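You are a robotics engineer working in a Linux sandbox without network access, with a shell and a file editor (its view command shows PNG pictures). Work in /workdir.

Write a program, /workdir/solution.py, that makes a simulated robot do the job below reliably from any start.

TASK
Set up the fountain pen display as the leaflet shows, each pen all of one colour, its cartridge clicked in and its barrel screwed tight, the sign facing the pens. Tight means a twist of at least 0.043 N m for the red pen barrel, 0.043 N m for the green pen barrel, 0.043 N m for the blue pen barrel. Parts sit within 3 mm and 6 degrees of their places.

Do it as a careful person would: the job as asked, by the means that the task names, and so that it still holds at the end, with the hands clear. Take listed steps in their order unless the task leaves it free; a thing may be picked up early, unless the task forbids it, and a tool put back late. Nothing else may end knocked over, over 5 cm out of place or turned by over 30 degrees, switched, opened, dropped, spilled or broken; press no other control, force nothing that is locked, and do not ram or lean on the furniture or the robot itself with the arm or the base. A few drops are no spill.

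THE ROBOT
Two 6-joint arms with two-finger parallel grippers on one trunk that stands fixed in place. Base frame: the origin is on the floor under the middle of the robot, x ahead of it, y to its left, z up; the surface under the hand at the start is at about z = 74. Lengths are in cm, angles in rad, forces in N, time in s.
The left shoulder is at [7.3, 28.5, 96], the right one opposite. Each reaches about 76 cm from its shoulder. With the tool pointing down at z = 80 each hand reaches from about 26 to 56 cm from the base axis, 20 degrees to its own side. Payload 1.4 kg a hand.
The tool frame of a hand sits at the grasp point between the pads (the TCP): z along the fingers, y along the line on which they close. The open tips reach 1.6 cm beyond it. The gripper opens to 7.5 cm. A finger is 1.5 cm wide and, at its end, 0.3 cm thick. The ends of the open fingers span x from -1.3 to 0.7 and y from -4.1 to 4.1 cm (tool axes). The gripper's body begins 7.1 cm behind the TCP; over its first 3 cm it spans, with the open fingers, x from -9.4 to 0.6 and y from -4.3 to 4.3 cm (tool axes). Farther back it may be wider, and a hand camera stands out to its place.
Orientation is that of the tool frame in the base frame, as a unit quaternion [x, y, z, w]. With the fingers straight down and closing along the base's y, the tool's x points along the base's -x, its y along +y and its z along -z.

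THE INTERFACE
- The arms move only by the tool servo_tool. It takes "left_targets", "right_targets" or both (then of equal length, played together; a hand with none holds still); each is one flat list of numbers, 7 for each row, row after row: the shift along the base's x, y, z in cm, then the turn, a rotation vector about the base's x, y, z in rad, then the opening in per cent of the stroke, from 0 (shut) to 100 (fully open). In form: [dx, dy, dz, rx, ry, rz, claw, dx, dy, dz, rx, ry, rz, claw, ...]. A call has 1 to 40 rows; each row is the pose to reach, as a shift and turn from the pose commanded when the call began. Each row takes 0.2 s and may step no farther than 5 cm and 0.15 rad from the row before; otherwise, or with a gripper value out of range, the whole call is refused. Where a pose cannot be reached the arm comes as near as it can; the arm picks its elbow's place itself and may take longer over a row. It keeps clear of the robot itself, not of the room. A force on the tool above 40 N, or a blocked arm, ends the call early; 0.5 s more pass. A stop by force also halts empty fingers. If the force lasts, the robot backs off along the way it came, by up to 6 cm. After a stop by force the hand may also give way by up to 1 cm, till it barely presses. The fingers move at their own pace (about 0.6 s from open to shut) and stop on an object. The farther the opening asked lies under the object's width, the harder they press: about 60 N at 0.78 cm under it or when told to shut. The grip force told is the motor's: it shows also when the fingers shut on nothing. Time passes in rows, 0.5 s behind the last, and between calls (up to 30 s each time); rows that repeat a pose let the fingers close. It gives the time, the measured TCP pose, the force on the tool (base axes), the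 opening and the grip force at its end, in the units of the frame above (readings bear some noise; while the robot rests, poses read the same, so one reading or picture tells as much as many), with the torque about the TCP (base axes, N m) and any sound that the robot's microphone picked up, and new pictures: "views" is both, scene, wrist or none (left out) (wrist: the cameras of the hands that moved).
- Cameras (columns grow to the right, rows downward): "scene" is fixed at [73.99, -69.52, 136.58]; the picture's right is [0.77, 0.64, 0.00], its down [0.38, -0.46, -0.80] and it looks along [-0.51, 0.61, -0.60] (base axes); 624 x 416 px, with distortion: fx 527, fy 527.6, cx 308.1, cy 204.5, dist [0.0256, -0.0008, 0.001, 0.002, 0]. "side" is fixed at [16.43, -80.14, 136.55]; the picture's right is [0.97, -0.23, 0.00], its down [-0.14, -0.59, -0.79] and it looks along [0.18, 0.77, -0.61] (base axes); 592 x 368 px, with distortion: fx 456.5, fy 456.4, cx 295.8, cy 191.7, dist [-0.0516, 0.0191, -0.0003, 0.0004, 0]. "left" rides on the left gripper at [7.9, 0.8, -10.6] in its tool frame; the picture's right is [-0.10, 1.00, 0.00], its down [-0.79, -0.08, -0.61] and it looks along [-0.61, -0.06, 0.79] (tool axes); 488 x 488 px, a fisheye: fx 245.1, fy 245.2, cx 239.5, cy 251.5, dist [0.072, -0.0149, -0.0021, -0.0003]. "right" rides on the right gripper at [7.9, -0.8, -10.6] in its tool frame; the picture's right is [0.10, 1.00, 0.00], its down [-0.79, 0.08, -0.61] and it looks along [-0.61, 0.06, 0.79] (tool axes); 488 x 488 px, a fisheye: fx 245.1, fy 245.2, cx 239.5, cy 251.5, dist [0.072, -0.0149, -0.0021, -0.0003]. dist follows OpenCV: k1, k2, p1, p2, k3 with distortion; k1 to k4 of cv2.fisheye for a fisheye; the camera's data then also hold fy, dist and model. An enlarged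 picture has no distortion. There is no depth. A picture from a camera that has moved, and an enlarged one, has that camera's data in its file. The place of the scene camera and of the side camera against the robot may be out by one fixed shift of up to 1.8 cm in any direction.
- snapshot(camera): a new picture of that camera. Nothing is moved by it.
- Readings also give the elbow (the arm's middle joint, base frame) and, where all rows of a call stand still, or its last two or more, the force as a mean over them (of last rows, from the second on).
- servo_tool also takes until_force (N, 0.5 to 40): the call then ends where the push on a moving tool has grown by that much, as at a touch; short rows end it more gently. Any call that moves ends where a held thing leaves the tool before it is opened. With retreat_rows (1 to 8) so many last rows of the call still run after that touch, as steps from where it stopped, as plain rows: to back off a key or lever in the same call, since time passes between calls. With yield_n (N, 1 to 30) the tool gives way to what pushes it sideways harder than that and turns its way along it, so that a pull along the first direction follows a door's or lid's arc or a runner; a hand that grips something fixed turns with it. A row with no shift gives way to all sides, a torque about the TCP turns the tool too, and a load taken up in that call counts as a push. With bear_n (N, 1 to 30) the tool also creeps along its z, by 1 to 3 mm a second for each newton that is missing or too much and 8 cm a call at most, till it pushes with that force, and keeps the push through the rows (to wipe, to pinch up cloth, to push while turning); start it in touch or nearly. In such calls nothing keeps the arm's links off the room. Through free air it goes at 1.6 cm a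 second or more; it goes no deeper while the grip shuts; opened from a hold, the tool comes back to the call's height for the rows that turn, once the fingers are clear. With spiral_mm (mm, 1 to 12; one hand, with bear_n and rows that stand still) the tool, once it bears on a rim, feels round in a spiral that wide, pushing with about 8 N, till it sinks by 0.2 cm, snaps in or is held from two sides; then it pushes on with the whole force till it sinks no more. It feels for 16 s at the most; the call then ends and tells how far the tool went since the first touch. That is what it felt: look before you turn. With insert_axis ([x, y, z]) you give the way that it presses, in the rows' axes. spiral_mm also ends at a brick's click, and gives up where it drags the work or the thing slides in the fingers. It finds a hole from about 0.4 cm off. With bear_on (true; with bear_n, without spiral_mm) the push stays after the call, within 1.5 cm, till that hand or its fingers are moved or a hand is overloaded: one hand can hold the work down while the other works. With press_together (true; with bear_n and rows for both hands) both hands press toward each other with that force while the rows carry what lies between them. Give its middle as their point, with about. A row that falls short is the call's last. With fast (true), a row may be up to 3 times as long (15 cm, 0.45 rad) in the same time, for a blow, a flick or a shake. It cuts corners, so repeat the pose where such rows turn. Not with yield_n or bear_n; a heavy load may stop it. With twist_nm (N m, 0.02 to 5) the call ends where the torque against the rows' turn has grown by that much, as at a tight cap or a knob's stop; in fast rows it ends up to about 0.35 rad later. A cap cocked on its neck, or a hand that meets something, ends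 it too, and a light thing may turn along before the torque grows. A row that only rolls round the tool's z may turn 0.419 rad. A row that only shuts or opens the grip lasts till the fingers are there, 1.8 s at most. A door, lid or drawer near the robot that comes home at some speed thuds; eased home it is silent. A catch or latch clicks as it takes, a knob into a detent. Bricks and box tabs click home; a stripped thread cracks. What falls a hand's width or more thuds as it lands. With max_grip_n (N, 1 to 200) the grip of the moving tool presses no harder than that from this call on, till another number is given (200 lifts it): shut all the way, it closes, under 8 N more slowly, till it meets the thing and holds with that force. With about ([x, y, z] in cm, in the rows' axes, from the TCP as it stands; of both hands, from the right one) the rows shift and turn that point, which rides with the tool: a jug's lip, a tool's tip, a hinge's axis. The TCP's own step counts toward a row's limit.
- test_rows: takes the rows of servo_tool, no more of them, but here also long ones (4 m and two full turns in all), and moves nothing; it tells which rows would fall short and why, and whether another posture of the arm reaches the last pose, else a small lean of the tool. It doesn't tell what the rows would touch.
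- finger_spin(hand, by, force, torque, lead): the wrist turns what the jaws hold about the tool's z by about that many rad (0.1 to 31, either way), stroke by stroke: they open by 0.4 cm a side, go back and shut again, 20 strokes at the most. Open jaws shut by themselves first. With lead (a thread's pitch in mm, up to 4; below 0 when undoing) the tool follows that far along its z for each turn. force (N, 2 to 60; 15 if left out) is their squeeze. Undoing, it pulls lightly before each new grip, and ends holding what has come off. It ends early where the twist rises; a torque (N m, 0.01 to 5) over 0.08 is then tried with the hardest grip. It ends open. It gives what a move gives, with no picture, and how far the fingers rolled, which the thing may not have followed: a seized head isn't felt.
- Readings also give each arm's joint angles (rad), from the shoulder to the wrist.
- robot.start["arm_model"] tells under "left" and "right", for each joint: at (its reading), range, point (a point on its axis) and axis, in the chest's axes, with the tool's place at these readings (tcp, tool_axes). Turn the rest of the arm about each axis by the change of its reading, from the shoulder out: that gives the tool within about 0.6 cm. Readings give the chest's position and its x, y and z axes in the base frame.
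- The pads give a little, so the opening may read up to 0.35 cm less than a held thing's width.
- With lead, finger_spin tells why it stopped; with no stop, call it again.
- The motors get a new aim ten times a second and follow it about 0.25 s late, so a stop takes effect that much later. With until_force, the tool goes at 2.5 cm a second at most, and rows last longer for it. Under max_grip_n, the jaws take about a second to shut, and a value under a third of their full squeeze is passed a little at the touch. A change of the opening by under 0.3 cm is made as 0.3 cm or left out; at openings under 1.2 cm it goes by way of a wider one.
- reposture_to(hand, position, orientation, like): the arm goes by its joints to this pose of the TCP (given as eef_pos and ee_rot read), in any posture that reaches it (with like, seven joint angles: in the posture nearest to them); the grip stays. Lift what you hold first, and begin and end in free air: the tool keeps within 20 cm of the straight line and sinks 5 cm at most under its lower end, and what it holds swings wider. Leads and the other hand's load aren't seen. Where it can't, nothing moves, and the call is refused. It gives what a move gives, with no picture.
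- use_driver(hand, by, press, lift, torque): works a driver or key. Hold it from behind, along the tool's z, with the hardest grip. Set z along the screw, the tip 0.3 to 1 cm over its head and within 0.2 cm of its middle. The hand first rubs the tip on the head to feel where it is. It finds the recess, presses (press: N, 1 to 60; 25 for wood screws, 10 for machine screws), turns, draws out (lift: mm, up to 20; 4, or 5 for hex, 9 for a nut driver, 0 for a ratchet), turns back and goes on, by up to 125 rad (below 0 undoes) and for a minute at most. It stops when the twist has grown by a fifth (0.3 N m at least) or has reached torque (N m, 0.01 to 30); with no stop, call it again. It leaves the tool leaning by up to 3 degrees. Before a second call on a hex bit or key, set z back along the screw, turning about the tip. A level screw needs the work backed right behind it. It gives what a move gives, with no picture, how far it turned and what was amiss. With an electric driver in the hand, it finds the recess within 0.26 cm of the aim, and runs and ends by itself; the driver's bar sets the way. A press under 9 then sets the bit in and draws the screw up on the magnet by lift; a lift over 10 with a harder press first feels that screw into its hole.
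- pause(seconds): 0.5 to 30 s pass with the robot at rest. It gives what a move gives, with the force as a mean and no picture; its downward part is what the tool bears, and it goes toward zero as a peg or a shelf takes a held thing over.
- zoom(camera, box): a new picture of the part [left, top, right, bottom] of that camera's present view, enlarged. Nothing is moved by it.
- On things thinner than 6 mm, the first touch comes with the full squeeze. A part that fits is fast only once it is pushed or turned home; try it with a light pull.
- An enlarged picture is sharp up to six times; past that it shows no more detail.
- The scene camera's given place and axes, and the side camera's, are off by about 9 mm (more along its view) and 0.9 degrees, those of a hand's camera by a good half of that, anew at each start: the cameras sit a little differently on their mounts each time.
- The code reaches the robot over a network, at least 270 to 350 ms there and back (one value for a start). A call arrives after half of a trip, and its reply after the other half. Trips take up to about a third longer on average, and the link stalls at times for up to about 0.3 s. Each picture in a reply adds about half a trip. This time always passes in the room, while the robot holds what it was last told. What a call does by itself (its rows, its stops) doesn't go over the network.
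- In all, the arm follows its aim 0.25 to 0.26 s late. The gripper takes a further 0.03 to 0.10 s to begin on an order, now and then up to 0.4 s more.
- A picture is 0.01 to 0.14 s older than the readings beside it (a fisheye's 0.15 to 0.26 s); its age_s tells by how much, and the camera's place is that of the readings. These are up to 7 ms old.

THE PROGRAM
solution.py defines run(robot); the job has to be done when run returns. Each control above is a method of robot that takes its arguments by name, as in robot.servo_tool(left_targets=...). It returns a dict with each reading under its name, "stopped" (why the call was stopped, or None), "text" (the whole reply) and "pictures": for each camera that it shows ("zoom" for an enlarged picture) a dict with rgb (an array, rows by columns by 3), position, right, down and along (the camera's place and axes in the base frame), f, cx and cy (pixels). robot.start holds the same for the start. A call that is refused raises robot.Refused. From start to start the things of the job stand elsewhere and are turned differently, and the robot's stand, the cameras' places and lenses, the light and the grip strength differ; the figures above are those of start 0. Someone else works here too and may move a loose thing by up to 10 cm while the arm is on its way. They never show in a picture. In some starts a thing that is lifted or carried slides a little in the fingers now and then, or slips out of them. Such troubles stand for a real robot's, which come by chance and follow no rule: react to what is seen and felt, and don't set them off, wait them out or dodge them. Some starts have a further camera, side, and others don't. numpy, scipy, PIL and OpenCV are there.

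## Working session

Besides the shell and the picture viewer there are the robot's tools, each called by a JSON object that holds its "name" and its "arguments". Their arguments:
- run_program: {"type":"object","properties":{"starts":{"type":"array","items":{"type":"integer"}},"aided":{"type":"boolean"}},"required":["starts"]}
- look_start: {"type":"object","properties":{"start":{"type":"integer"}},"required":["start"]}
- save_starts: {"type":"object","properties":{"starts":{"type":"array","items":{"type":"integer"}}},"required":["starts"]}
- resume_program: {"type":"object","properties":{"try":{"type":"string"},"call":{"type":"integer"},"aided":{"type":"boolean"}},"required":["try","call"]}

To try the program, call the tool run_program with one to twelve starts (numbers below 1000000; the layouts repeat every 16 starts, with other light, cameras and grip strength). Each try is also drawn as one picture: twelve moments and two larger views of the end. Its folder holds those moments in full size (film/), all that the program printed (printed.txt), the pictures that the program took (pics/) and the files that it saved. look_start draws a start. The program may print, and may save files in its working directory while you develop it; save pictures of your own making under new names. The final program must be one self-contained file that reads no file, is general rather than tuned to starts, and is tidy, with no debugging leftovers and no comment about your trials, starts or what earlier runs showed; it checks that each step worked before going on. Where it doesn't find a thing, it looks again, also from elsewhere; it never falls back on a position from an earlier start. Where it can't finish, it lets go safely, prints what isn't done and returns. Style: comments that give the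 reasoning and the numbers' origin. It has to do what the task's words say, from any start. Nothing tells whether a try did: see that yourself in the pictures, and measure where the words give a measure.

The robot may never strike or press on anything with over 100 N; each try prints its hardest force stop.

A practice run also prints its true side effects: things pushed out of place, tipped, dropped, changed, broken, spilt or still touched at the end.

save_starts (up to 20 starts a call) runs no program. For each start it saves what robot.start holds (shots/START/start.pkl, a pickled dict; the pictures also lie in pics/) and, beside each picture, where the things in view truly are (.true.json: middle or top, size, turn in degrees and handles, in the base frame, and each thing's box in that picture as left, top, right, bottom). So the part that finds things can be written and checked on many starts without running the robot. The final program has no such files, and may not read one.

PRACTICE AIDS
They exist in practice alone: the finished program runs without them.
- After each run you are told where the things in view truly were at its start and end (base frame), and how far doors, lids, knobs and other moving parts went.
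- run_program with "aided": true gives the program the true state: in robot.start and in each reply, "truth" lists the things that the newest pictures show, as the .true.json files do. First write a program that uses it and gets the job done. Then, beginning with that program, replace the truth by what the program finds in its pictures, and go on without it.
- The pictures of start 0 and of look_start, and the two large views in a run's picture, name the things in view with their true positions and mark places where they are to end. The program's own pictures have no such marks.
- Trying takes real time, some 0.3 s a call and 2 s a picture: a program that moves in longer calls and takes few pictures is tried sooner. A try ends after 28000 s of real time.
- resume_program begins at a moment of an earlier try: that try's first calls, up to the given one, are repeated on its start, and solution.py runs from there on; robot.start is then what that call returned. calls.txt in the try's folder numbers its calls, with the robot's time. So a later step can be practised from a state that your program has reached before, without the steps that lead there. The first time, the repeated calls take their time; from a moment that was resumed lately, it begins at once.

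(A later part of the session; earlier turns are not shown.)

{"name": "run_program", "arguments": {"starts": [192,193,195,196,197,199,200,202,203,205,206,207]}}

```text
start 192: the program ran to its end; ended at 1551 s after 744 calls; force stops 0; side effects: none; picture: runs/040_start192/film.png
truly, at the start (base frame, cm): wooden pen stand middle [44.3, -6.9, 76.0], turned 69.0 degrees; red nib unit middle [27.9, 26.2, 74.7], turned 131.0 degrees; green nib unit middle [21.9, -2.6, 74.7], turned -111.0 degrees; blue nib unit middle [50.8, 26.6, 74.7], turned -18.0 degrees; header sign middle [43.5, 25.0, 80.6], turned -101.0 degrees; square ink bottle middle [30.3, -7.1, 76.8], turned -156.0 degrees; red ink cartridge middle [29.9, -40.4, 76.9], turned -88.0 degrees; red pen barrel middle [35.7, -35.0, 80.2], turned -88.0 degrees; green ink cartridge middle [29.6, -30.0, 76.9], turned -88.0 degrees; green pen barrel middle [35.6, -29.8, 80.2], turned -88.0 degrees; blue ink cartridge middle [29.7, -35.2, 76.9], turned -88.0 degrees; blue pen barrel middle [35.9, -40.2, 80.2], turned -88.0 degrees; barrel holder middle [32.7, -35.1, 75.8], turned -88.0 degrees; nib holder middle [39.9, 25.7, 75.9], turned -101.0 degrees; fountain pen leaflet middle [68.9, -10.6, 87.3], turned -87.0 degrees
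truly, at the end (base frame, cm): wooden pen stand middle [44.3, -6.9, 76.0], turned 69.0 degrees; red nib unit middle [42.8, -16.2, 77.8], turned -176.0 degrees; green nib unit middle [44.9, -10.8, 77.8], turned 65.0 degrees; blue nib unit middle [47.0, -5.4, 77.8], turned -115.0 degrees; header sign middle [39.6, -8.7, 80.6], turned 69.0 degrees; square ink bottle middle [48.5, 0.9, 79.6], turned 159.0 degrees; red pen barrel middle [42.8, -16.2, 84.0], turned 18.0 degrees; green ink cartridge middle [44.9, -10.8, 81.7], turned 6.0 degrees; green pen barrel middle [44.9, -10.8, 84.0], turned 23.0 degrees; blue ink cartridge middle [47.0, -5.4, 81.7], turned -23.0 degrees; blue pen barrel middle [47.0, -5.4, 84.0], turned 24.0 degrees; barrel holder middle [32.7, -35.1, 75.8], turned -88.0 degrees; nib holder middle [39.9, 25.7, 75.9], turned -101.0 degrees
The display is set up.
nib holder at [40.1 25.8] -101
calls 744 pics 351 t 1549 cpu 84

start 193: the program ran to its end; ended at 1846 s after 940 calls; force stops 0; side effects: none; picture: runs/040_start193/film.png
truly, at the start (base frame, cm): wooden pen stand middle [48.4, -2.3, 76.0], turned -171.0 degrees; red nib unit middle [51.0, 33.9, 74.7], turned -141.0 degrees; green nib unit middle [41.9, 18.3, 74.7], turned -32.0 degrees; blue nib unit middle [63.5, 15.2, 74.7], turned -118.0 degrees; header sign middle [55.9, 19.5, 80.6], turned -86.0 degrees; square ink bottle middle [64.3, -37.7, 76.8], turned -3.0 degrees; red ink cartridge middle [42.2, -32.0, 76.9], turned -119.0 degrees; red pen barrel middle [49.9, -30.4, 80.2], turned -119.0 degrees; green ink cartridge middle [47.2, -22.9, 76.9], turned -119.0 degrees; green pen barrel middle [52.4, -25.8, 80.2], turned -119.0 degrees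; blue ink cartridge middle [44.7, -27.5, 76.9], turned -119.0 degrees; blue pen barrel middle [47.4, -34.9, 80.2], turned -119.0 degrees; nib holder middle [52.3, 19.3, 75.9], turned -86.0 degrees; barrel holder middle [47.3, -28.9, 75.8], turned -119.0 degrees
truly, at the end (base frame, cm): wooden pen stand middle [48.4, -2.3, 76.0], turned -171.0 degrees; red nib unit middle [57.2, 1.1, 77.8], turned -175.0 degrees; green nib unit middle [51.4, 0.2, 77.8], turned -54.0 degrees; blue nib unit middle [45.7, -0.7, 77.8], turned -175.0 degrees; header sign middle [52.4, -5.3, 80.5], turned -171.0 degrees; square ink bottle middle [39.6, -2.5, 79.6], turned 9.0 degrees; red ink cartridge middle [57.2, 1.1, 81.7], turned -7.0 degrees; red pen barrel middle [57.2, 1.1, 84.0], turned -53.0 degrees; green ink cartridge middle [51.4, 0.2, 81.7], turned -9.0 degrees; green pen barrel middle [51.4, 0.2, 84.0], turned -9.0 degrees; blue ink cartridge middle [45.7, -0.7, 81.7], turned -56.0 degrees; blue pen barrel middle [45.7, -0.7, 84.0], turned -12.0 degrees; barrel holder middle [47.2, -28.9, 75.8], turned -119.0 degrees
Trouble: the right arm cannot reach along its way.
Trouble: the right arm cannot reach along its way.
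Trouble: the blue barrel rests on the cartridge.
The display is set up.
nib holder at [52.1 19.1] -86
calls 940 pics 437 t 1845 cpu 106

start 195: the program ran to its end; ended at 1614 s after 813 calls; force stops 0; side effects: none; picture: runs/040_start195/film.png
truly, at the start (base frame, cm): wooden pen stand middle [46.5, -5.0, 76.0], turned -90.0 degrees; red nib unit middle [54.2, 4.8, 74.7], turned 160.0 degrees; green nib unit middle [38.4, -9.4, 74.7], turned 2.0 degrees; blue nib unit middle [45.5, 20.1, 74.7], turned -29.0 degrees; header sign middle [37.8, 25.3, 80.6], turned -61.0 degrees; square ink bottle middle [31.3, -22.6, 76.8], turned -129.0 degrees; red ink cartridge middle [46.7, -39.9, 76.9], turned -109.0 degrees; red pen barrel middle [54.0, -36.9, 80.2], turned -109.0 degrees; green ink cartridge middle [50.1, -30.1, 76.9], turned -109.0 degrees; green pen barrel middle [55.7, -32.0, 80.2], turned -109.0 degrees; blue ink cartridge middle [48.4, -35.0, 76.9], turned -109.0 degrees; blue pen barrel middle [52.3, -41.8, 80.2], turned -109.0 degrees; nib holder middle [34.6, 23.5, 75.9], turned -61.0 degrees; barrel holder middle [51.2, -36.0, 75.8], turned -109.0 degrees
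truly, at the end (base frame, cm): wooden pen stand middle [46.5, -5.0, 76.0], turned -90.0 degrees; red nib unit middle [44.5, 4.2, 77.8], turned -35.0 degrees; green nib unit middle [44.5, -1.6, 77.8], turned -154.0 degrees; blue nib unit middle [44.5, -7.4, 77.8], turned 85.0 degrees; header sign middle [50.1, -1.7, 80.5], turned -90.0 degrees; square ink bottle middle [45.3, -13.8, 79.6], turned 90.0 degrees; red pen barrel middle [44.5, 4.2, 84.0], turned 10.0 degrees; green pen barrel middle [44.5, -1.6, 84.0], turned -33.0 degrees; blue pen barrel middle [44.5, -7.4, 84.0], turned 12.0 degrees; nib holder middle [34.6, 23.5, 75.9], turned -61.0 degrees; barrel holder middle [51.1, -35.9, 75.8], turned -109.0 degrees
Trouble: the left arm cannot reach along its way.
The display is set up.
nib holder at [34.3 23.4] -60
calls 813 pics 388 t 1612 cpu 94

start 196: the program ran to its end; ended at 1703 s after 843 calls; force stops 0; side effects: none; picture: runs/040_start196/film.png
truly, at the start (base frame, cm): wooden pen stand middle [53.5, -2.1, 76.0], turned 103.0 degrees; red nib unit middle [46.0, 15.9, 74.7], turned 162.0 degrees; green nib unit middle [40.2, -1.4, 74.7], turned 71.0 degrees; blue nib unit middle [59.0, 22.6, 74.7], turned 149.0 degrees; header sign middle [45.4, 27.5, 80.6], turned -93.0 degrees; square ink bottle middle [59.1, -20.0, 76.8], turned -41.0 degrees; red ink cartridge middle [41.4, -31.2, 76.9], turned -97.0 degrees; red pen barrel middle [48.0, -26.8, 80.2], turned -97.0 degrees; green ink cartridge middle [42.7, -20.9, 76.9], turned -97.0 degrees; green pen barrel middle [48.7, -21.6, 80.2], turned -97.0 degrees; blue ink cartridge middle [42.1, -26.0, 76.9], turned -97.0 degrees; blue pen barrel middle [47.4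, -32.0, 80.2], turned -97.0 degrees; barrel holder middle [45.0, -26.4, 75.8], turned -97.0 degrees; nib holder middle [41.7, 27.7, 75.9], turned -93.0 degrees
truly, at the end (base frame, cm): wooden pen stand middle [53.5, -2.1, 76.0], turned 103.0 degrees; red nib unit middle [57.5, -10.6, 77.8], turned -141.0 degrees; green nib unit middle [56.2, -5.0, 77.8], turned -81.0 degrees; blue nib unit middle [54.9, 0.7, 77.8], turned 98.0 degrees; header sign middle [50.8, -6.2, 80.5], turned 103.0 degrees; square ink bottle middle [52.6, 6.8, 79.6], turned -77.0 degrees; red ink cartridge middle [57.5, -10.6, 81.7], turned -37.0 degrees; red pen barrel middle [57.5, -10.6, 84.0], turned 8.0 degrees; green ink cartridge middle [56.2, -5.0, 81.7], turned 5.0 degrees; green pen barrel middle [56.2, -5.0, 84.0], turned -3.0 degrees; blue ink cartridge middle [54.9, 0.7, 81.7], turned -8.0 degrees; blue pen barrel middle [54.9, 0.7, 84.0], turned -66.0 degrees; nib holder middle [41.7, 27.7, 75.9], turned -93.0 degrees; barrel holder middle [45.0, -26.4, 75.8], turned -97.0 degrees
Trouble: the green nib unit is not where it was.
Trouble: the red cartridge does not go into its place.
Trouble: the left arm cannot reach along its way.
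The display is set up.
nib holder at [41.6 28.1] -93
calls 843 pics 397 t 1701 cpu 93

start 197: the program ran to its end; ended at 1632 s after 795 calls; force stops 0; side effects: none; picture: runs/040_start197/film.png
truly, at the start (base frame, cm): wooden pen stand middle [50.9, -1.2, 76.0], turned -99.0 degrees; red nib unit middle [44.5, 19.3, 74.7], turned 95.0 degrees; green nib unit middle [32.0, 27.4, 74.7], turned -146.0 degrees; blue nib unit middle [38.1, 12.9, 74.7], turned 129.0 degrees; header sign middle [48.5, 30.0, 80.6], turned -85.0 degrees; square ink bottle middle [31.1, -20.7, 76.8], turned 110.0 degrees; red ink cartridge middle [43.0, -35.7, 76.9], turned -98.0 degrees; red pen barrel middle [49.7, -31.5, 80.2], turned -98.0 degrees; green ink cartridge middle [44.5, -25.4, 76.9], turned -98.0 degrees; green pen barrel middle [50.4, -26.3, 80.2], turned -98.0 degrees; blue ink cartridge middle [43.7, -30.6, 76.9], turned -98.0 degrees; blue pen barrel middle [48.9, -36.6, 80.2], turned -98.0 degrees; nib holder middle [44.8, 29.6, 75.9], turned -85.0 degrees; barrel holder middle [46.7, -31.0, 75.8], turned -98.0 degrees
truly, at the end (base frame, cm): wooden pen stand middle [50.9, -1.2, 76.0], turned -99.0 degrees; red nib unit middle [50.4, 8.2, 77.8], turned 138.0 degrees; green nib unit middle [49.5, 2.4, 77.8], turned 77.0 degrees; blue nib unit middle [48.5, -3.3, 77.8], turned -164.0 degrees; header sign middle [55.1, 1.5, 80.6], turned -99.0 degrees; square ink bottle middle [48.3, -9.7, 79.6], turned 80.0 degrees; red pen barrel middle [50.4, 8.2, 84.0], turned 16.0 degrees; green ink cartridge middle [49.5, 2.4, 81.7], turned 18.0 degrees; green pen barrel middle [49.5, 2.4, 84.0], turned 16.0 degrees; blue ink cartridge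 middle [48.5, -3.3, 81.7], turned -58.0 degrees; blue pen barrel middle [48.5, -3.3, 84.0], turned 30.0 degrees; nib holder middle [44.8, 29.6, 75.9], turned -84.0 degrees; barrel holder middle [46.6, -31.0, 75.8], turned -98.0 degrees
Trouble: the left arm cannot reach along its way.
The display is set up.
nib holder at [44.9 29.9] -84
calls 795 pics 390 t 1630 cpu 87

start 199: the program ran to its end; ended at 2606 s after 1423 calls; force stops 0; side effects: none; picture: runs/040_start199/film.png
truly, at the start (base frame, cm): wooden pen stand middle [56.1, 2.4, 76.0], turned -171.0 degrees; red nib unit middle [49.5, 30.7, 74.7], turned 94.0 degrees; green nib unit middle [49.7, -8.9, 74.7], turned -176.0 degrees; blue nib unit middle [54.2, 31.9, 74.7], turned 140.0 degrees; header sign middle [65.3, 24.0, 80.6], turned -83.0 degrees; square ink bottle middle [42.6, -19.7, 76.8], turned -27.0 degrees; red ink cartridge middle [49.0, -38.5, 76.9], turned -90.0 degrees; red pen barrel middle [55.0, -33.2, 80.2], turned -90.0 degrees; green ink cartridge middle [49.0, -28.1, 76.9], turned -90.0 degrees; green pen barrel middle [55.0, -28.0, 80.2], turned -90.0 degrees; blue ink cartridge middle [49.0, -33.3, 76.9], turned -90.0 degrees; blue pen barrel middle [55.0, -38.4, 80.2], turned -90.0 degrees; barrel holder middle [52.0, -33.2, 75.8], turned -90.0 degrees; nib holder middle [61.7, 23.5, 75.9], turned -83.0 degrees
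truly, at the end (base frame, cm): wooden pen stand middle [56.1, 2.4, 76.0], turned -171.0 degrees; red nib unit middle [64.9, 5.8, 77.8], turned -56.0 degrees; green nib unit middle [59.2, 4.9, 77.8], turned -56.0 degrees; blue nib unit middle [53.5, 4.1, 77.8], turned -116.0 degrees; header sign middle [60.1, -0.6, 80.5], turned -171.0 degrees; square ink bottle middle [47.2, 2.3, 79.6], turned -81.0 degrees; red pen barrel middle [64.9, 5.8, 84.0], turned -59.0 degrees; green ink cartridge middle [59.2, 4.9, 81.7], turned -15.0 degrees; green pen barrel middle [59.2, 4.9, 84.0], turned 164.0 degrees; blue ink cartridge middle [53.5, 4.1, 81.7], turned -140.0 degrees; blue pen barrel middle [53.5, 4.1, 84.0], turned 34.0 degrees; barrel holder middle [52.0, -33.2, 75.8], turned -89.0 degrees
Trouble: the red cartridge does not go into its place.
Trouble: the right hand does not get to where it aims.
Trouble: something is in the way of the right hand.
Trouble: the right hand does not get to where it aims.
Trouble: the right hand does not get to where it aims.
Trouble: something is in the way of the right hand.
Trouble: the right hand does not get to where it aims.
Trouble: the green barrel is not where it was.
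Trouble: the right hand does not get to where it aims.
The display is set up.
nib holder at [61.9 22.9] -82
calls 1423 pics 741 t 2604 cpu 150

start 200: the program ran to its end; ended at 1703 s after 892 calls; force stops 0; side effects: none; picture: runs/040_start200/film.png
truly, at the start (base frame, cm): wooden pen stand middle [55.7, -0.2, 76.0], turned -96.0 degrees; red nib unit middle [63.5, 25.5, 74.7], turned 3.0 degrees; green nib unit middle [35.8, 14.6, 74.7], turned 95.0 degrees; blue nib unit middle [44.3, 11.7, 74.7], turned 93.0 degrees; header sign middle [50.5, 32.4, 80.6], turned -61.0 degrees; square ink bottle middle [42.8, -0.5, 76.8], turned 24.0 degrees; red ink cartridge middle [35.3, -28.3, 76.9], turned -106.0 degrees; red pen barrel middle [42.5, -25.0, 80.2], turned -106.0 degrees; green ink cartridge middle [38.2, -18.3, 76.9], turned -106.0 degrees; green pen barrel middle [44.0, -20.0, 80.2], turned -106.0 degrees; blue ink cartridge middle [36.7, -23.3, 76.9], turned -106.0 degrees; blue pen barrel middle [41.0, -30.0, 80.2], turned -106.0 degrees; barrel holder middle [39.6, -24.2, 75.8], turned -106.0 degrees; nib holder middle [47.3, 30.6, 75.9], turned -61.0 degrees
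truly, at the end (base frame, cm): wooden pen stand middle [55.7, -0.2, 76.0], turned -96.0 degrees; red nib unit middle [54.6, 9.2, 77.8], turned -160.0 degrees; green nib unit middle [54.0, 3.4, 77.8], turned 20.0 degrees; blue nib unit middle [53.5, -2.4, 77.8], turned -39.0 degrees; header sign middle [59.6, 2.9, 80.5], turned -96.0 degrees; square ink bottle middle [53.7, -8.8, 79.6], turned 85.0 degrees; red ink cartridge middle [54.6, 9.2, 81.7], turned 4.0 degrees; red pen barrel middle [54.6, 9.2, 84.0], turned -8.0 degrees; green ink cartridge middle [54.0, 3.4, 81.7], turned -87.0 degrees; green pen barrel middle [54.0, 3.4, 84.0], turned -25.0 degrees; blue pen barrel middle [53.5, -2.4, 84.0], turned 5.0 degrees; barrel holder middle [39.6, -24.1, 75.8], turned -106.0 degrees; nib holder middle [47.3, 30.6, 75.9], turned -61.0 degrees
Trouble: the green barrel rests on the cartridge.
Trouble: the red barrel rests on the cartridge.
The display is set up.
nib holder at [47.1 29.7] -60
calls 892 pics 432 t 1701 cpu 94

start 202: the program ran to its end; ended at 1692 s after 869 calls; force stops 0; side effects: none; picture: runs/040_start202/film.png
truly, at the start (base frame, cm): wooden pen stand middle [50.2, 14.0, 76.0], turned 92.0 degrees; red nib unit middle [58.3, 24.0, 74.7], turned 177.0 degrees; green nib unit middle [37.8, 11.9, 74.7], turned -105.0 degrees; blue nib unit middle [42.5, 20.3, 74.7], turned -172.0 degrees; header sign middle [48.5, 40.6, 80.6], turned -66.0 degrees; square ink bottle middle [68.3, -22.9, 76.8], turned -130.0 degrees; red ink cartridge middle [41.8, -21.4, 76.9], turned -109.0 degrees; red pen barrel middle [49.1, -18.4, 80.2], turned -109.0 degrees; green ink cartridge middle [45.1, -11.6, 76.9], turned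 -109.0 degrees; green pen barrel middle [50.8, -13.5, 80.2], turned -109.0 degrees; blue ink cartridge middle [43.5, -16.5, 76.9], turned -109.0 degrees; blue pen barrel middle [47.5, -23.4, 80.2], turned -109.0 degrees; nib holder middle [45.2, 39.1, 75.9], turned -66.0 degrees; barrel holder middle [46.3, -17.5, 75.8], turned -109.0 degrees
truly, at the end (base frame, cm): wooden pen stand middle [50.2, 14.0, 76.0], turned 92.0 degrees; red nib unit middle [52.5, 4.9, 77.8], turned -92.0 degrees; green nib unit middle [52.3, 10.7, 77.8], turned 27.0 degrees; blue nib unit middle [52.1, 16.5, 77.8], turned -93.0 degrees; header sign middle [46.9, 10.4, 80.5], turned 92.0 degrees; square ink bottle middle [51.1, 22.8, 79.6], turned 2.0 degrees; red ink cartridge middle [52.5, 4.9, 81.7], turned -3.0 degrees; red pen barrel middle [52.5, 4.9, 84.0], turned -61.0 degrees; green ink cartridge middle [52.3, 10.7, 81.7], turned -79.0 degrees; green pen barrel middle [52.3, 10.7, 84.0], turned -92.0 degrees; blue ink cartridge middle [52.1, 16.5, 81.7], turned -79.0 degrees; blue pen barrel middle [52.1, 16.5, 84.0], turned -62.0 degrees; nib holder middle [45.2, 39.1, 75.9], turned -65.0 degrees
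Trouble: the right hand does not get to where it aims.
Trouble: the right arm cannot reach along its way.
Trouble: the left arm cannot reach along its way.
The display is set up.
nib holder at [45.  39.6] -65
calls 869 pics 415 t 1690 cpu 91

start 203: the program ran to its end; ended at 1523 s after 756 calls; force stops 0; side effects: none; picture: runs/040_start203/film.png
truly, at the start (base frame, cm): wooden pen stand middle [42.3, -8.8, 76.0], turned -105.0 degrees; red nib unit middle [63.2, 4.0, 74.7], turned -133.0 degrees; green nib unit middle [61.8, 20.2, 74.7], turned -68.0 degrees; blue nib unit middle [41.3, 26.5, 74.7], turned 172.0 degrees; header sign middle [54.2, 16.5, 80.6], turned -90.0 degrees; square ink bottle middle [40.2, -32.1, 76.8], turned -153.0 degrees; red ink cartridge middle [48.5, -40.7, 76.9], turned -111.0 degrees; red pen barrel middle [55.9, -37.9, 80.2], turned -111.0 degrees; green ink cartridge middle [52.2, -30.9, 76.9], turned -111.0 degrees; green pen barrel middle [57.8, -33.1, 80.2], turned -111.0 degrees; blue ink cartridge middle [50.3, -35.8, 76.9], turned -111.0 degrees; blue pen barrel middle [54.1, -42.8, 80.2], turned -111.0 degrees; nib holder middle [50.5, 16.5, 75.9], turned -90.0 degrees; barrel holder middle [53.1, -36.9, 75.8], turned -111.0 degrees
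truly, at the end (base frame, cm): wooden pen stand middle [42.3, -8.8, 76.0], turned -105.0 degrees; red nib unit middle [42.8, 0.6, 77.8], turned -169.0 degrees; green nib unit middle [41.3, -5.0, 77.8], turned -167.0 degrees; blue nib unit middle [39.8, -10.6, 77.8], turned -170.0 degrees; header sign middle [46.7, -6.4, 80.5], turned -105.0 degrees; square ink bottle middle [38.9, -17.0, 79.6], turned -105.0 degrees; red ink cartridge middle [42.8, 0.6, 81.7], turned -51.0 degrees; red pen barrel middle [42.8, 0.6, 84.0], turned -18.0 degrees; green ink cartridge middle [41.3, -5.0, 81.7], turned -62.0 degrees; green pen barrel middle [41.3, -5.0, 84.0], turned -66.0 degrees; blue ink cartridge middle [39.8, -10.6, 81.7], turned -66.0 degrees; blue pen barrel middle [39.8, -10.6, 84.0], turned -21.0 degrees; barrel holder middle [53.1, -36.9, 75.8], turned -111.0 degrees
The display is set up.
nib holder at [50.9 17. ] -90
calls 756 pics 347 t 1522 cpu 77

start 205: the program ran to its end; ended at 1784 s after 917 calls; force stops 0; side effects: none; picture: runs/040_start205/film.png
truly, at the start (base frame, cm): wooden pen stand middle [57.6, -3.5, 76.0], turned 93.0 degrees; red nib unit middle [45.4, 29.7, 74.7], turned -173.0 degrees; green nib unit middle [59.8, 13.3, 74.7], turned -65.0 degrees; blue nib unit middle [31.7, 27.1, 74.7], turned 165.0 degrees; header sign middle [44.9, 22.3, 80.6], turned -69.0 degrees; square ink bottle middle [40.7, -8.6, 76.8], turned 96.0 degrees; red ink cartridge middle [49.8, -35.3, 76.9], turned -55.0 degrees; red pen barrel middle [51.7, -27.6, 80.2], turned -55.0 degrees; green ink cartridge middle [43.8, -26.8, 76.9], turned -55.0 degrees; green pen barrel middle [48.7, -23.4, 80.2], turned -55.0 degrees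; blue ink cartridge middle [46.8, -31.1, 76.9], turned -55.0 degrees; blue pen barrel middle [54.7, -31.9, 80.2], turned -55.0 degrees; nib holder middle [41.4, 21.0, 75.9], turned -69.0 degrees; barrel holder middle [49.2, -29.3, 75.8], turned -55.0 degrees
truly, at the end (base frame, cm): wooden pen stand middle [57.6, -3.5, 76.0], turned 93.0 degrees; red nib unit middle [60.1, -12.6, 77.8], turned 88.0 degrees; green nib unit middle [59.8, -6.8, 77.8], turned -92.0 degrees; blue nib unit middle [59.5, -1.0, 77.8], turned -92.0 degrees; header sign middle [54.2, -7.0, 80.5], turned 93.0 degrees; square ink bottle middle [58.5, 5.4, 79.6], turned 93.0 degrees; red pen barrel middle [60.1, -12.6, 84.0], turned 17.0 degrees; green pen barrel middle [59.8, -6.8, 84.0], turned 13.0 degrees; blue pen barrel middle [59.5, -1.0, 84.0], turned -32.0 degrees; nib holder middle [41.5, 20.9, 75.9], turned -69.0 degrees; barrel holder middle [49.2, -29.3, 75.8], turned -55.0 degrees
Trouble: the blue barrel rests on the cartridge.
Trouble: the blue barrel rests on the cartridge.
The display is set up.
nib holder at [41.5 22.2] -69
calls 917 pics 429 t 1782 cpu 110

start 206: the program ran to its end; ended at 1605 s after 778 calls; force stops 0; side effects: none; picture: runs/040_start206/film.png
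truly, at the start (base frame, cm): wooden pen stand middle [38.3, -12.2, 76.0], turned 78.0 degrees; red nib unit middle [41.8, 21.0, 74.7], turned -169.0 degrees; green nib unit middle [62.1, 30.9, 74.7], turned -138.0 degrees; blue nib unit middle [64.6, 25.8, 74.7], turned 24.0 degrees; header sign middle [57.6, 20.6, 80.6], turned -112.0 degrees; square ink bottle middle [63.4, -27.0, 76.8], turned 41.0 degrees; red ink cartridge middle [47.7, -45.1, 76.9], turned -99.0 degrees; red pen barrel middle [54.4, -40.9, 80.2], turned -99.0 degrees; green ink cartridge middle [49.4, -34.8, 76.9], turned -99.0 degrees; green pen barrel middle [55.3, -35.8, 80.2], turned -99.0 degrees; blue ink cartridge middle [48.5, -40.0, 76.9], turned -99.0 degrees; blue pen barrel middle [53.6, -46.1, 80.2], turned -99.0 degrees; barrel holder middle [51.5, -40.4, 75.8], turned -99.0 degrees; nib holder middle [54.2, 22.0, 75.9], turned -112.0 degrees
truly, at the end (base frame, cm): wooden pen stand middle [38.3, -12.2, 76.0], turned 78.0 degrees; red nib unit middle [38.4, -21.6, 77.8], turned -45.0 degrees; green nib unit middle [39.6, -15.9, 77.8], turned -105.0 degrees; blue nib unit middle [40.8, -10.2, 77.8], turned 74.0 degrees; header sign middle [34.1, -14.7, 80.5], turned 78.0 degrees; square ink bottle middle [41.3, -3.8, 79.6], turned -11.0 degrees; red pen barrel middle [38.4, -21.6, 84.0], turned 0.0 degrees; green ink cartridge middle [39.6, -15.9, 81.7], turned -76.0 degrees; green pen barrel middle [39.6, -15.9, 84.0], turned -2.0 degrees; blue ink cartridge middle [40.8, -10.2, 81.7], turned -63.0 degrees; blue pen barrel middle [40.8, -10.2, 84.0], turned 15.0 degrees; barrel holder middle [51.4, -40.3, 75.8], turned -100.0 degrees
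Trouble: the blue nib unit does not go into its place.
The display is set up.
nib holder at [52.8 19.2] -113
calls 778 pics 365 t 1603 cpu 87

start 207: the program ran to its end; ended at 4380 s after 2616 calls; force stops 0; side effects: none; picture: runs/040_start207/film.png
truly, at the start (base frame, cm): wooden pen stand middle [42.6, -8.6, 76.0], turned 173.0 degrees; red nib unit middle [39.8, 32.5, 74.7], turned -63.0 degrees; green nib unit middle [42.4, 6.0, 74.7], turned 134.0 degrees; blue nib unit middle [36.1, 32.4, 74.7], turned -50.0 degrees; header sign middle [54.4, 20.9, 80.6], turned -87.0 degrees; square ink bottle middle [31.2, -38.1, 76.8], turned 146.0 degrees; red ink cartridge middle [48.4, -33.4, 76.9], turned -104.0 degrees; red pen barrel middle [55.4, -29.8, 80.2], turned -104.0 degrees; green ink cartridge middle [50.8, -23.3, 76.9], turned -104.0 degrees; green pen barrel middle [56.7, -24.8, 80.2], turned -104.0 degrees; blue ink cartridge middle [49.6, -28.4, 76.9], turned -104.0 degrees; blue pen barrel middle [54.2, -34.9, 80.2], turned -104.0 degrees; nib holder middle [50.7, 20.7, 75.9], turned -87.0 degrees; barrel holder middle [52.5, -29.1, 75.8], turned -104.0 degrees
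truly, at the end (base frame, cm): wooden pen stand middle [42.6, -8.6, 76.0], turned 173.0 degrees; red nib unit middle [52.0, -7.8, 77.8], turned 173.0 degrees; green nib unit middle [41.3, 28.6, 74.8], turned -19.0 degrees; blue nib unit middle [40.5, -6.3, 77.8], turned 109.0 degrees; header sign middle [45.6, -12.6, 80.5], turned 173.0 degrees; square ink bottle middle [34.0, -6.4, 79.6], turned -96.0 degrees; red pen barrel middle [52.0, -7.8, 84.0], turned -42.0 degrees; green pen barrel middle [43.4, 34.7, 74.8], turned -19.0 degrees; blue pen barrel middle [40.5, -6.3, 84.0], turned 143.0 degrees; barrel holder middle [52.5, -29.1, 75.8], turned -104.0 degrees; nib holder middle [50.7, 20.7, 75.9], turned -87.0 degrees; fountain pen leaflet middle [76.3, -1.9, 87.3], turned -86.0 degrees
Trouble: the right arm has no room.
Trouble: the stand is not where it was.
Trouble: the green nib unit does not sit right.
Trouble: the green nib unit does not go into its place.
Trouble: the blue nib unit is not where it was.
Trouble: the red cartridge does not go into its place.
Trouble: the red cartridge does not go into its place.
Trouble: the red cartridge does not go into its place.
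Trouble: the right arm cannot reach along its way.
Trouble: the right hand does not get to where it aims.
Trouble: the right hand does not get to where it aims.
Trouble: the blue cartridge is not where it was.
Trouble: the blue cartridge is not where it was.
Trouble: the green barrel rests on the cartridge.
Trouble: the right arm cannot reach along its way.
Trouble: the green barrel does not go into its place.
Trouble: the green barrel does not go into its place.
Trouble: the right hand does not get to where it aims.
Trouble: the right arm cannot reach along its way.
Trouble: the right arm cannot reach along its way.
Trouble: the blue barrel does not go into its place.
Trouble: the blue barrel does not go into its place.
Trouble: the right arm cannot reach along its way.
Trouble: the left arm cannot reach along its way.
Trouble: the left arm cannot reach along its way.
Trouble: the right hand does not get to where it aims.
Trouble: the green barrel does not go into its place.
Trouble: the green barrel does not go into its place.
Trouble: the green barrel does not go into its place.
Trouble: the green barrel does not go into its place.
Trouble: the bottle is not where it was.
Trouble: the bottle is not where it was.
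Trouble: the bottle is not where it was.
Trouble: the bottle is not where it was.
Trouble: the right arm has no room.
EXC Exception('too many calls')
calls 2616 pics 1577 t 4378 cpu 441
```

```bash
cd /workdir && grep -nE "TROUBLE|CHECKPOINT|OFF|ANCHOR|STOCK|offsets" runs/040_start207/log.txt | cut -c1-190 | head -90
```

```text
118:  64  112    = left offsets [ 2.5   0.21  0.15  2.46 -0.47 -1.79] sd [1.55 0.36 0.69 0.7  0.19 0.19] foot [ -0.46   0.06  -0.45   1.59 -16.68   6.29] cap 0.130 sd 0.18
119:  64  112    = right offsets [-1.15 -1.04  1.08  0.6   1.3   0.67] sd [1.74 0.8  1.03 0.95 0.44 0.28] foot [-0.67  0.61 -0.16  4.41 -1.31  7.99] cap 0.130 sd 0.17
120:  64  112  CHECKPOINT 0 64
154:  82  164       STOCK right
155:  82  164   TROUBLE the right arm has no room
180: 104  195      ANCHOR right False [ 1.3 -0.3 -0.4] [ 8  7 -6  2  6 -6]
224: 127  243   TROUBLE the stand is not where it was
406: 223  402      OFF red nib unit aside 0.01 height 0.03 + 0.00 lean 0.3
407: 223  402  CHECKPOINT 1 223
528: 277  503     OFF BAD green nib unit aside 2.13 height 0.38 + 0.00 lean 0.9
529: 277  503   TROUBLE the green nib unit does not sit right
591: 304  536   TROUBLE the green nib unit does not go into its place
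821: 424  724      OFF green nib unit aside 0.00 height 0.02 + 0.00 lean 0.2
822: 424  724  CHECKPOINT 2 424
830: 428  733   TROUBLE the blue nib unit is not where it was
1048: 536  899      OFF blue nib unit aside 0.01 height -0.02 + 0.00 lean 0.7
1049: 536  899  CHECKPOINT 3 536
1172: 578  964   TROUBLE the red cartridge does not go into its place
1263: 611 1003   TROUBLE the red cartridge does not go into its place
1366: 644 1042   TROUBLE the red cartridge does not go into its place
1507: 705 1144   TROUBLE the right arm cannot reach along its way
1651: 800 1310      OFF red cartridge aside 0.01 height -0.01 + 0.03 lean 0.2
1652: 800 1310  CHECKPOINT 4 800
1741: 831 1359   TROUBLE the right hand does not get to where it aims
2110: 945 1516      OFF green cartridge aside 0.02 height 0.01 + -0.00 lean 0.1
2111: 945 1516  CHECKPOINT 5 945
2202: 975 1557   TROUBLE the right hand does not get to where it aims
2356:1030 1633     OFF BAD blue cartridge aside 0.02 height 0.00 + -0.08 lean 1.6
2357:1030 1633   TROUBLE the blue cartridge is not where it was
2440:1066 1676   TROUBLE the blue cartridge is not where it was
2723:1209 1922      OFF blue cartridge aside 0.01 height -0.04 + 0.10 lean 0.4
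2724:1209 1922  CHECKPOINT 6 1209
2916:1263 2016      OFF red barrel aside 0.00 height 0.00 + -0.16 lean 0.4
2968:1302 2178     STOCK right
2974:1306 2191     STOCK right
2994:1312 2198     OFF red barrel aside 0.00 height -0.38 + 0.07 lean 0.2
2996:1312 2198  CHECKPOINT 7 1312
3003:1314 2208       ANCHOR right False [0.6 2.9 3.9] [  4 -13  10 -10  -5  -1]
3113:1346 2255   TROUBLE the green barrel rests on the cartridge
3168:1362 2270   TROUBLE the right arm cannot reach along its way
3290:1396 2317   TROUBLE the green barrel does not go into its place
3523:1481 2479   TROUBLE the green barrel does not go into its place
3623:1509 2515   TROUBLE the right hand does not get to where it aims
3711:1533 2545   TROUBLE the right arm cannot reach along its way
3747:1543 2554   TROUBLE the right arm cannot reach along its way
3928:1602 2656   TROUBLE the blue barrel does not go into its place
4056:1638 2701   TROUBLE the blue barrel does not go into its place
4096:1652 2715   TROUBLE the right arm cannot reach along its way
4345:1799 2979      OFF blue barrel aside 0.02 height 0.01 + -0.02 lean 0.7
4394:1837 3141     STOCK right
4400:1841 3150     STOCK right
4406:1845 3157     STOCK right
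4412:1849 3165     STOCK right
4418:1853 3173     STOCK right
4438:1859 3180     OFF blue barrel aside 0.01 height -0.44 + 0.21 lean 1.1
4440:1859 3180  CHECKPOINT 8 1859
4447:1862 3195       ANCHOR right False [-1.4  1.1  0.7] [ 3 -8  9 -4 -1  1]
4517:1904 3275   TROUBLE the left arm cannot reach along its way
4553:1929 3297   TROUBLE the left arm cannot reach along its way
4723:2013 3455   TROUBLE the right hand does not get to where it aims
4948:2142 3680   TROUBLE the green barrel does not go into its place
5026:2183 3725   TROUBLE the green barrel does not go into its place
5106:2224 3769   TROUBLE the green barrel does not go into its place
5213:2282 3848   TROUBLE the green barrel does not go into its place
5420:2376 4012      OFF sign aside 0.05 height -0.04 + 0.00 lean 0.7
5421:2376 4012  CHECKPOINT 9 2376
5434:2380 4020   TROUBLE the bottle is not where it was
5496:2414 4059   TROUBLE the bottle is not where it was
5556:2445 4096   TROUBLE the bottle is not where it was
5677:2506 4208   TROUBLE the bottle is not where it was
5777:2556 4282      STOCK right
5778:2556 4282   TROUBLE the right arm has no room
5798:2565 4294      ANCHOR right False [-3.9 -0.1 -4.3] [  0  19 -11  21  -6  -5]
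5892:2616 4378      OFF bottle aside 0.13 height -0.11 + 0.00 lean 0.9
5893:2616 4378  CHECKPOINT 10 2616
5927:2616 4378    = left offsets [ 4.13 -0.    1.96  1.23 -0.71 -2.33] sd [1.25 0.48 0.55 0.51 0.24 0.22] foot [ -0.1    0.54  -0.08   0.24 -26.21 -23.54] cap 0.160 sd 0.36
5928:2616 4378    = right offsets [-0.14  0.15 -0.48  0.92  1.1   0.98] sd [0.15 0.17 0.22 0.18 0.13 0.14] foot [ -1.92   0.3    0.21  -9.38   3.77 -14.51] cap 0.014 sd 0.21
```

```bash
cd /workdir && dev/F 040_start207 1 150 | cut -c1-170; grep offsets runs/038_start175/log.txt
```

```text
 0 0 > survey
 0 0 > find [stand,barrel holder,nib holder,leaflet]
 1 4 left 18 rows at [22.9 50.2 99] miss mm [-0.7 1.9 0.3]
 2 8 right 12 rows at [23.2 -50.1 99.2] miss mm [1.7 -0.8 1.5]
 4 8 search scene stand none
 5 8 search scene stand none
 6 8 search scene barrel holder none
 7 8 search scene barrel holder none
 8 8 search scene nib holder none
 9 8 search scene nib holder none
 10 8 search scene leaflet none
 11 8 scene sees leaflet 0.67/72 d [0.5 -0.8 2] r [0 -0 0.1]
 13 8 search side stand none
 15 8 search side nib holder none
 16 8 search side nib holder none
 16 8 > go_and_see left [58 24 74]
 17 25 left 19 rows at [48 13.1 91.2] miss mm [-1.2 -0.7 0.2]
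 19 25 left sees nib holder 1.00/176 d [0.1 -0.9 2.2] r [0.1 -1.5 0]
 19 25 > go_and_see left [58 42 74]
 20 29 left 7 rows at [52.3 28.5 91.4] miss mm [-0.6 1.4 1.7]
 22 29 search left stand none
 22 29 > go_and_see left [58 6 74]
 23 33 left 12 rows at [44.9 -0.8 91.1] miss mm [-0.6 0.2 -0.7]
 26 33 > recognise scene <sol.View object at 0x7ff0bb139f90> stand
 26 33 search scene stand none
 27 33 > recognise side <sol.View object at 0x7ff0bb13adf0> stand
 27 33 > read_colours scene
 28 33 > read_colours side
 29 33 > calibrate left
 29 33 > go_and_see left [41.96 -8.48 76]
 30 41 left 11 rows at [41.6 -4.5 93.1] miss mm [2.4 -1.1 -3.8]
 31 41 > recognise left <sol.View object at 0x7ff0bb139bd0> stand
 31 41 left sees stand 1.00/318 d [1.3 3.5 3.1] r [0.4 0.1 -0.3]
 32 41 left sees stand 1.00/318 d [0 0 0] r [0 -0 0]
 32 41 > go_and_see left [49.7 21.08 75.9]
 33 47 left 11 rows at [40.1 22 97.8] miss mm [1.9 -2.5 0.9]
 34 47 > recognise left <sol.View object at 0x7ff0bb139450> nib holder
 34 47 left sees stand 1.00/315 d [1.2 -2.7 -0.2] r [-0.3 -0.2 -0.1]
 35 47 > go_and_see left [49.09 21.12 75.9]
 36 54 left 20 rows at [48.4 24 93.5] miss mm [-2.7 0.5 1.4]
 37 54 > recognise left <sol.View object at 0x7ff0bb13a3f0> nib holder
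 37 54 left sees nib holder 1.00/171 d [-1.9 2.2 1] r [0.3 0.3 0]
 38 54 left sees nib holder 1.00/172 d [0.4 0.1 0.8] r [-0.1 -0.1 0]
 38 54 > go_and_see left [41.12 -8.02 76]
 39 61 left 14 rows at [37.1 -9.1 93.4] miss mm [-0.5 0.5 -0.7]
 40 61 > recognise left <sol.View object at 0x7ff0bb139770> stand
 40 61 left sees stand 1.00/280 d [0.8 0.4 0.7] r [0 -0.3 -0]
 41 61 left sees nib holder 1.00/106 d [0.2 0.1 -0] r [-0 -0 0]
 41 61 > calibrate right
 41 61 > go_and_see right [41.2 -8.24 76]
 42 68 left 27 rows at [23 50.1 98.8] miss mm [-0.5 1.3 -2.3]
 43 72 right 17 rows at [32.9 -12.7 95.8] miss mm [-0.4 -3 0.6]
 44 72 > recognise right <sol.View object at 0x7ff0bb139770> stand
 44 72 right sees stand 1.00/298 d [-4.7 6.6 8.6] r [-0.8 -0.7 0.3]
 45 72 right MISSES nib holder 0.59/22
 45 72 right MISSES barrel holder 0.22/23
 45 72 > go_and_see right [51.29 -28.77 74.99]
 46 78 right 12 rows at [47.6 -23.8 93.5] miss mm [-1.4 -0.8 -1.1]
 47 78 > recognise right <sol.View object at 0x7ff0bb13a3f0> barrel holder
 47 78 right sees stand 1.00/18 d [-0.7 0 0.8] r [0 -0 -0.1]
 48 78 > go_and_see right [51.21 -28.74 74.99]
 49 80 right 2 rows at [46.8 -22.6 94.3] miss mm [-0.3 -0.1 -7.1]
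 50 80 > recognise right <sol.View object at 0x7ff0bb18bf70> barrel holder
 50 80 right sees stand 1.00/23 d [0.1 0.1 0.2] r [-0 0 -0]
 51 80 > go_and_see right [41.34 -8.21 76.01]
 52 90 right 27 rows at [41 -8.7 94.1] miss mm [0.7 -1 3.5]
 53 90 > recognise right <sol.View object at 0x7ff0bb18ba70> stand
 53 90 right sees stand 1.00/298 d [0 0.1 0.9] r [-0.1 0.1 0.3]
 54 90 right sees stand 1.00/318 d [0.1 0.1 -0] r [-0 0 -0]
 54 90 > find [bottle,red nib unit,green nib unit,blue nib unit]
 55 98 right 19 rows at [23.2 -50 99.1] miss mm [2.1 -0.4 1.2]
 57 98 search scene bottle none
 58 98 scene sees bottle 0.67/108 d [0 1.6 1.3] r [0.1 -0 -0]
 59 98 > go_and_see left [58 24 74]
 60 112 left 19 rows at [48.2 12.9 91.3] miss mm [-0.4 -1.7 1.1]
 62 112 left sees red nib unit 0.99/91 d [1.6 0 0.1] r [0.7 -0.5 0.6]
 63 112 left sees green nib unit 0.84/129 d [-0 -0 -0.1] r [-0.3 -0.4 0]
 64 112 left sees blue nib unit 1.00/77 d [-0.6 -0.1 0.3] r [-0.4 0 1.3]
 64 112 CHECKPOINT 0 64
 64 112 > persist red nib unit
 64 112 > install red nib unit
 64 112 > fetch red nib unit
 64 112 > pick left red nib unit grip(tilt -90 w 1.26 span 1.68 c 0.4) 3.18
 64 112 > reach_for left red nib unit grip(tilt -90 w 1.26 span 1.68 c 0.4) 3.18
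 65 129 left 19 rows at [38.2 33.2 81.2] miss mm [-0.3 0.9 -0.2]
 66 129 left roll 0.1
 66 129 left sees red nib unit 0.88/91 d [-1 3.7 1.6] r [-0.4 0 0.5]
 66 129 > close_in left [0 0 1.6] 0.25
 67 132 left 8 rows at [38.6 33 78] miss mm [1.6 -0.3 1.9]
 68 132 left roll 0.1
 68 132 left sees red nib unit 0.89/133 d [0.2 -0.2 0.5] r [-0.1 -0.2 0.3]
 69 135 left 7 rows at [38.1 33 75.7] miss mm [-3.6 -0.3 4.1]
 69 135 > shut_on left red nib unit grip(tilt -90 w 1.26 span 1.68 c 0.4)
 70 137 left grip (0, 45) -> gap 1.18 force 42.7
 71 140 left 10 rows at [37.7 33.2 79.8] miss mm [-3.9 -0 -4]
 72 140 left roll 28.6
 72 140 left sees red nib unit 0.94/85 d [0.4 1.9 1.5] r [0.1 -0.1 -0]
 72 140 > hand_over left red nib unit {(<sol.Grip object at 0x7ff0bd6cc590>, 2): np.float64(1.0710319826741947), (<sol.Grip object at 0x7ff0
 73 146 left 14 rows at [37.9 10.1 87.7] miss mm [-1.2 1 -2.7]
 74 146 left sees red nib unit 0.78/93 d [-0 -0 0.2] r [0 0 -0]
 77 158 right 31 rows at [35.1 1.9 88.8] miss mm [-0.7 -1 -0.7]
 78 158 left sees red nib unit 0.81/93 d [0 -0.1 0.2] r [-0.1 0 -0]
 79 158 right roll -27.2
 79 158 right sees red nib unit 0.89/107 d [-2.5 -2 -0.9] r [0.6 0.2 -0]
 79 158 > close_in right [-0.4 -1.54 0.11] 0.15
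 80 163 right 12 rows at [35.9 5.6 87.8] miss mm [-0.3 -1.8 -1.3]
  42   75    = left offsets [-2.67 -0.22  0.88  2.17 -0.87 -1.78] sd [1.36 0.51 1.01 0.94 0.32 0.21] foot [ -0.13   0.37  -0.4   -5.93 -13.68   1.47] cap 0.130 sd 0.17
  42   75    = right offsets [ 0.03 -1.93  2.13  0.04  1.32  0.36] sd [1.38 0.68 0.98 0.93 0.35 0.25] foot [-0.22  0.85 -0.09  7.11  8.33  5.96] cap 0.130 sd 0.17
 821 1560    = left offsets [-2.36  0.12  1.09  1.49 -0.6  -1.84] sd [1.27 0.29 0.25 0.24 0.12 0.11] foot [ -0.02   0.75   0.     0.07 -15.29   6.15] cap 0.130 sd 0.29
 821 1560    = right offsets [-0.6  -0.39  0.56  0.75  1.14  0.67] sd [1.19 0.18 0.12 0.1  0.07 0.07] foot [-0.1   0.72 -0.08  2.67 -1.65 14.6 ] cap 0.130 sd 0.31
```

```bash
cd /workdir && ls runs/040_start207/ov | head -40; dev/V 040_start207 3 0.75 3 4 5 12 13 24 25 26 27
```

```text
0003_scene.jpg
0004_scene.jpg
0005_scene.jpg
0006_scene.jpg
0007_scene.jpg
0008_scene.jpg
0009_scene.jpg
0010_scene.jpg
0011_scene.jpg
0012_side.jpg
0013_side.jpg
0014_side.jpg
0015_side.jpg
0016_side.jpg
0018_left.jpg
0019_left.jpg
0021_left.jpg
0022_left.jpg
0024_left.jpg
0025_left.jpg
0026_scene.jpg
0027_side.jpg
0028_scene.jpg
0029_side.jpg
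0031_left.jpg
0032_left.jpg
0034_left.jpg
0035_left.jpg
0037_left.jpg
0038_left.jpg
0040_left.jpg
0041_left.jpg
0044_right.jpg
0045_right.jpg
0047_right.jpg
0048_right.jpg
0050_right.jpg
0051_right.jpg
0053_right.jpg
0054_right.jpg
```

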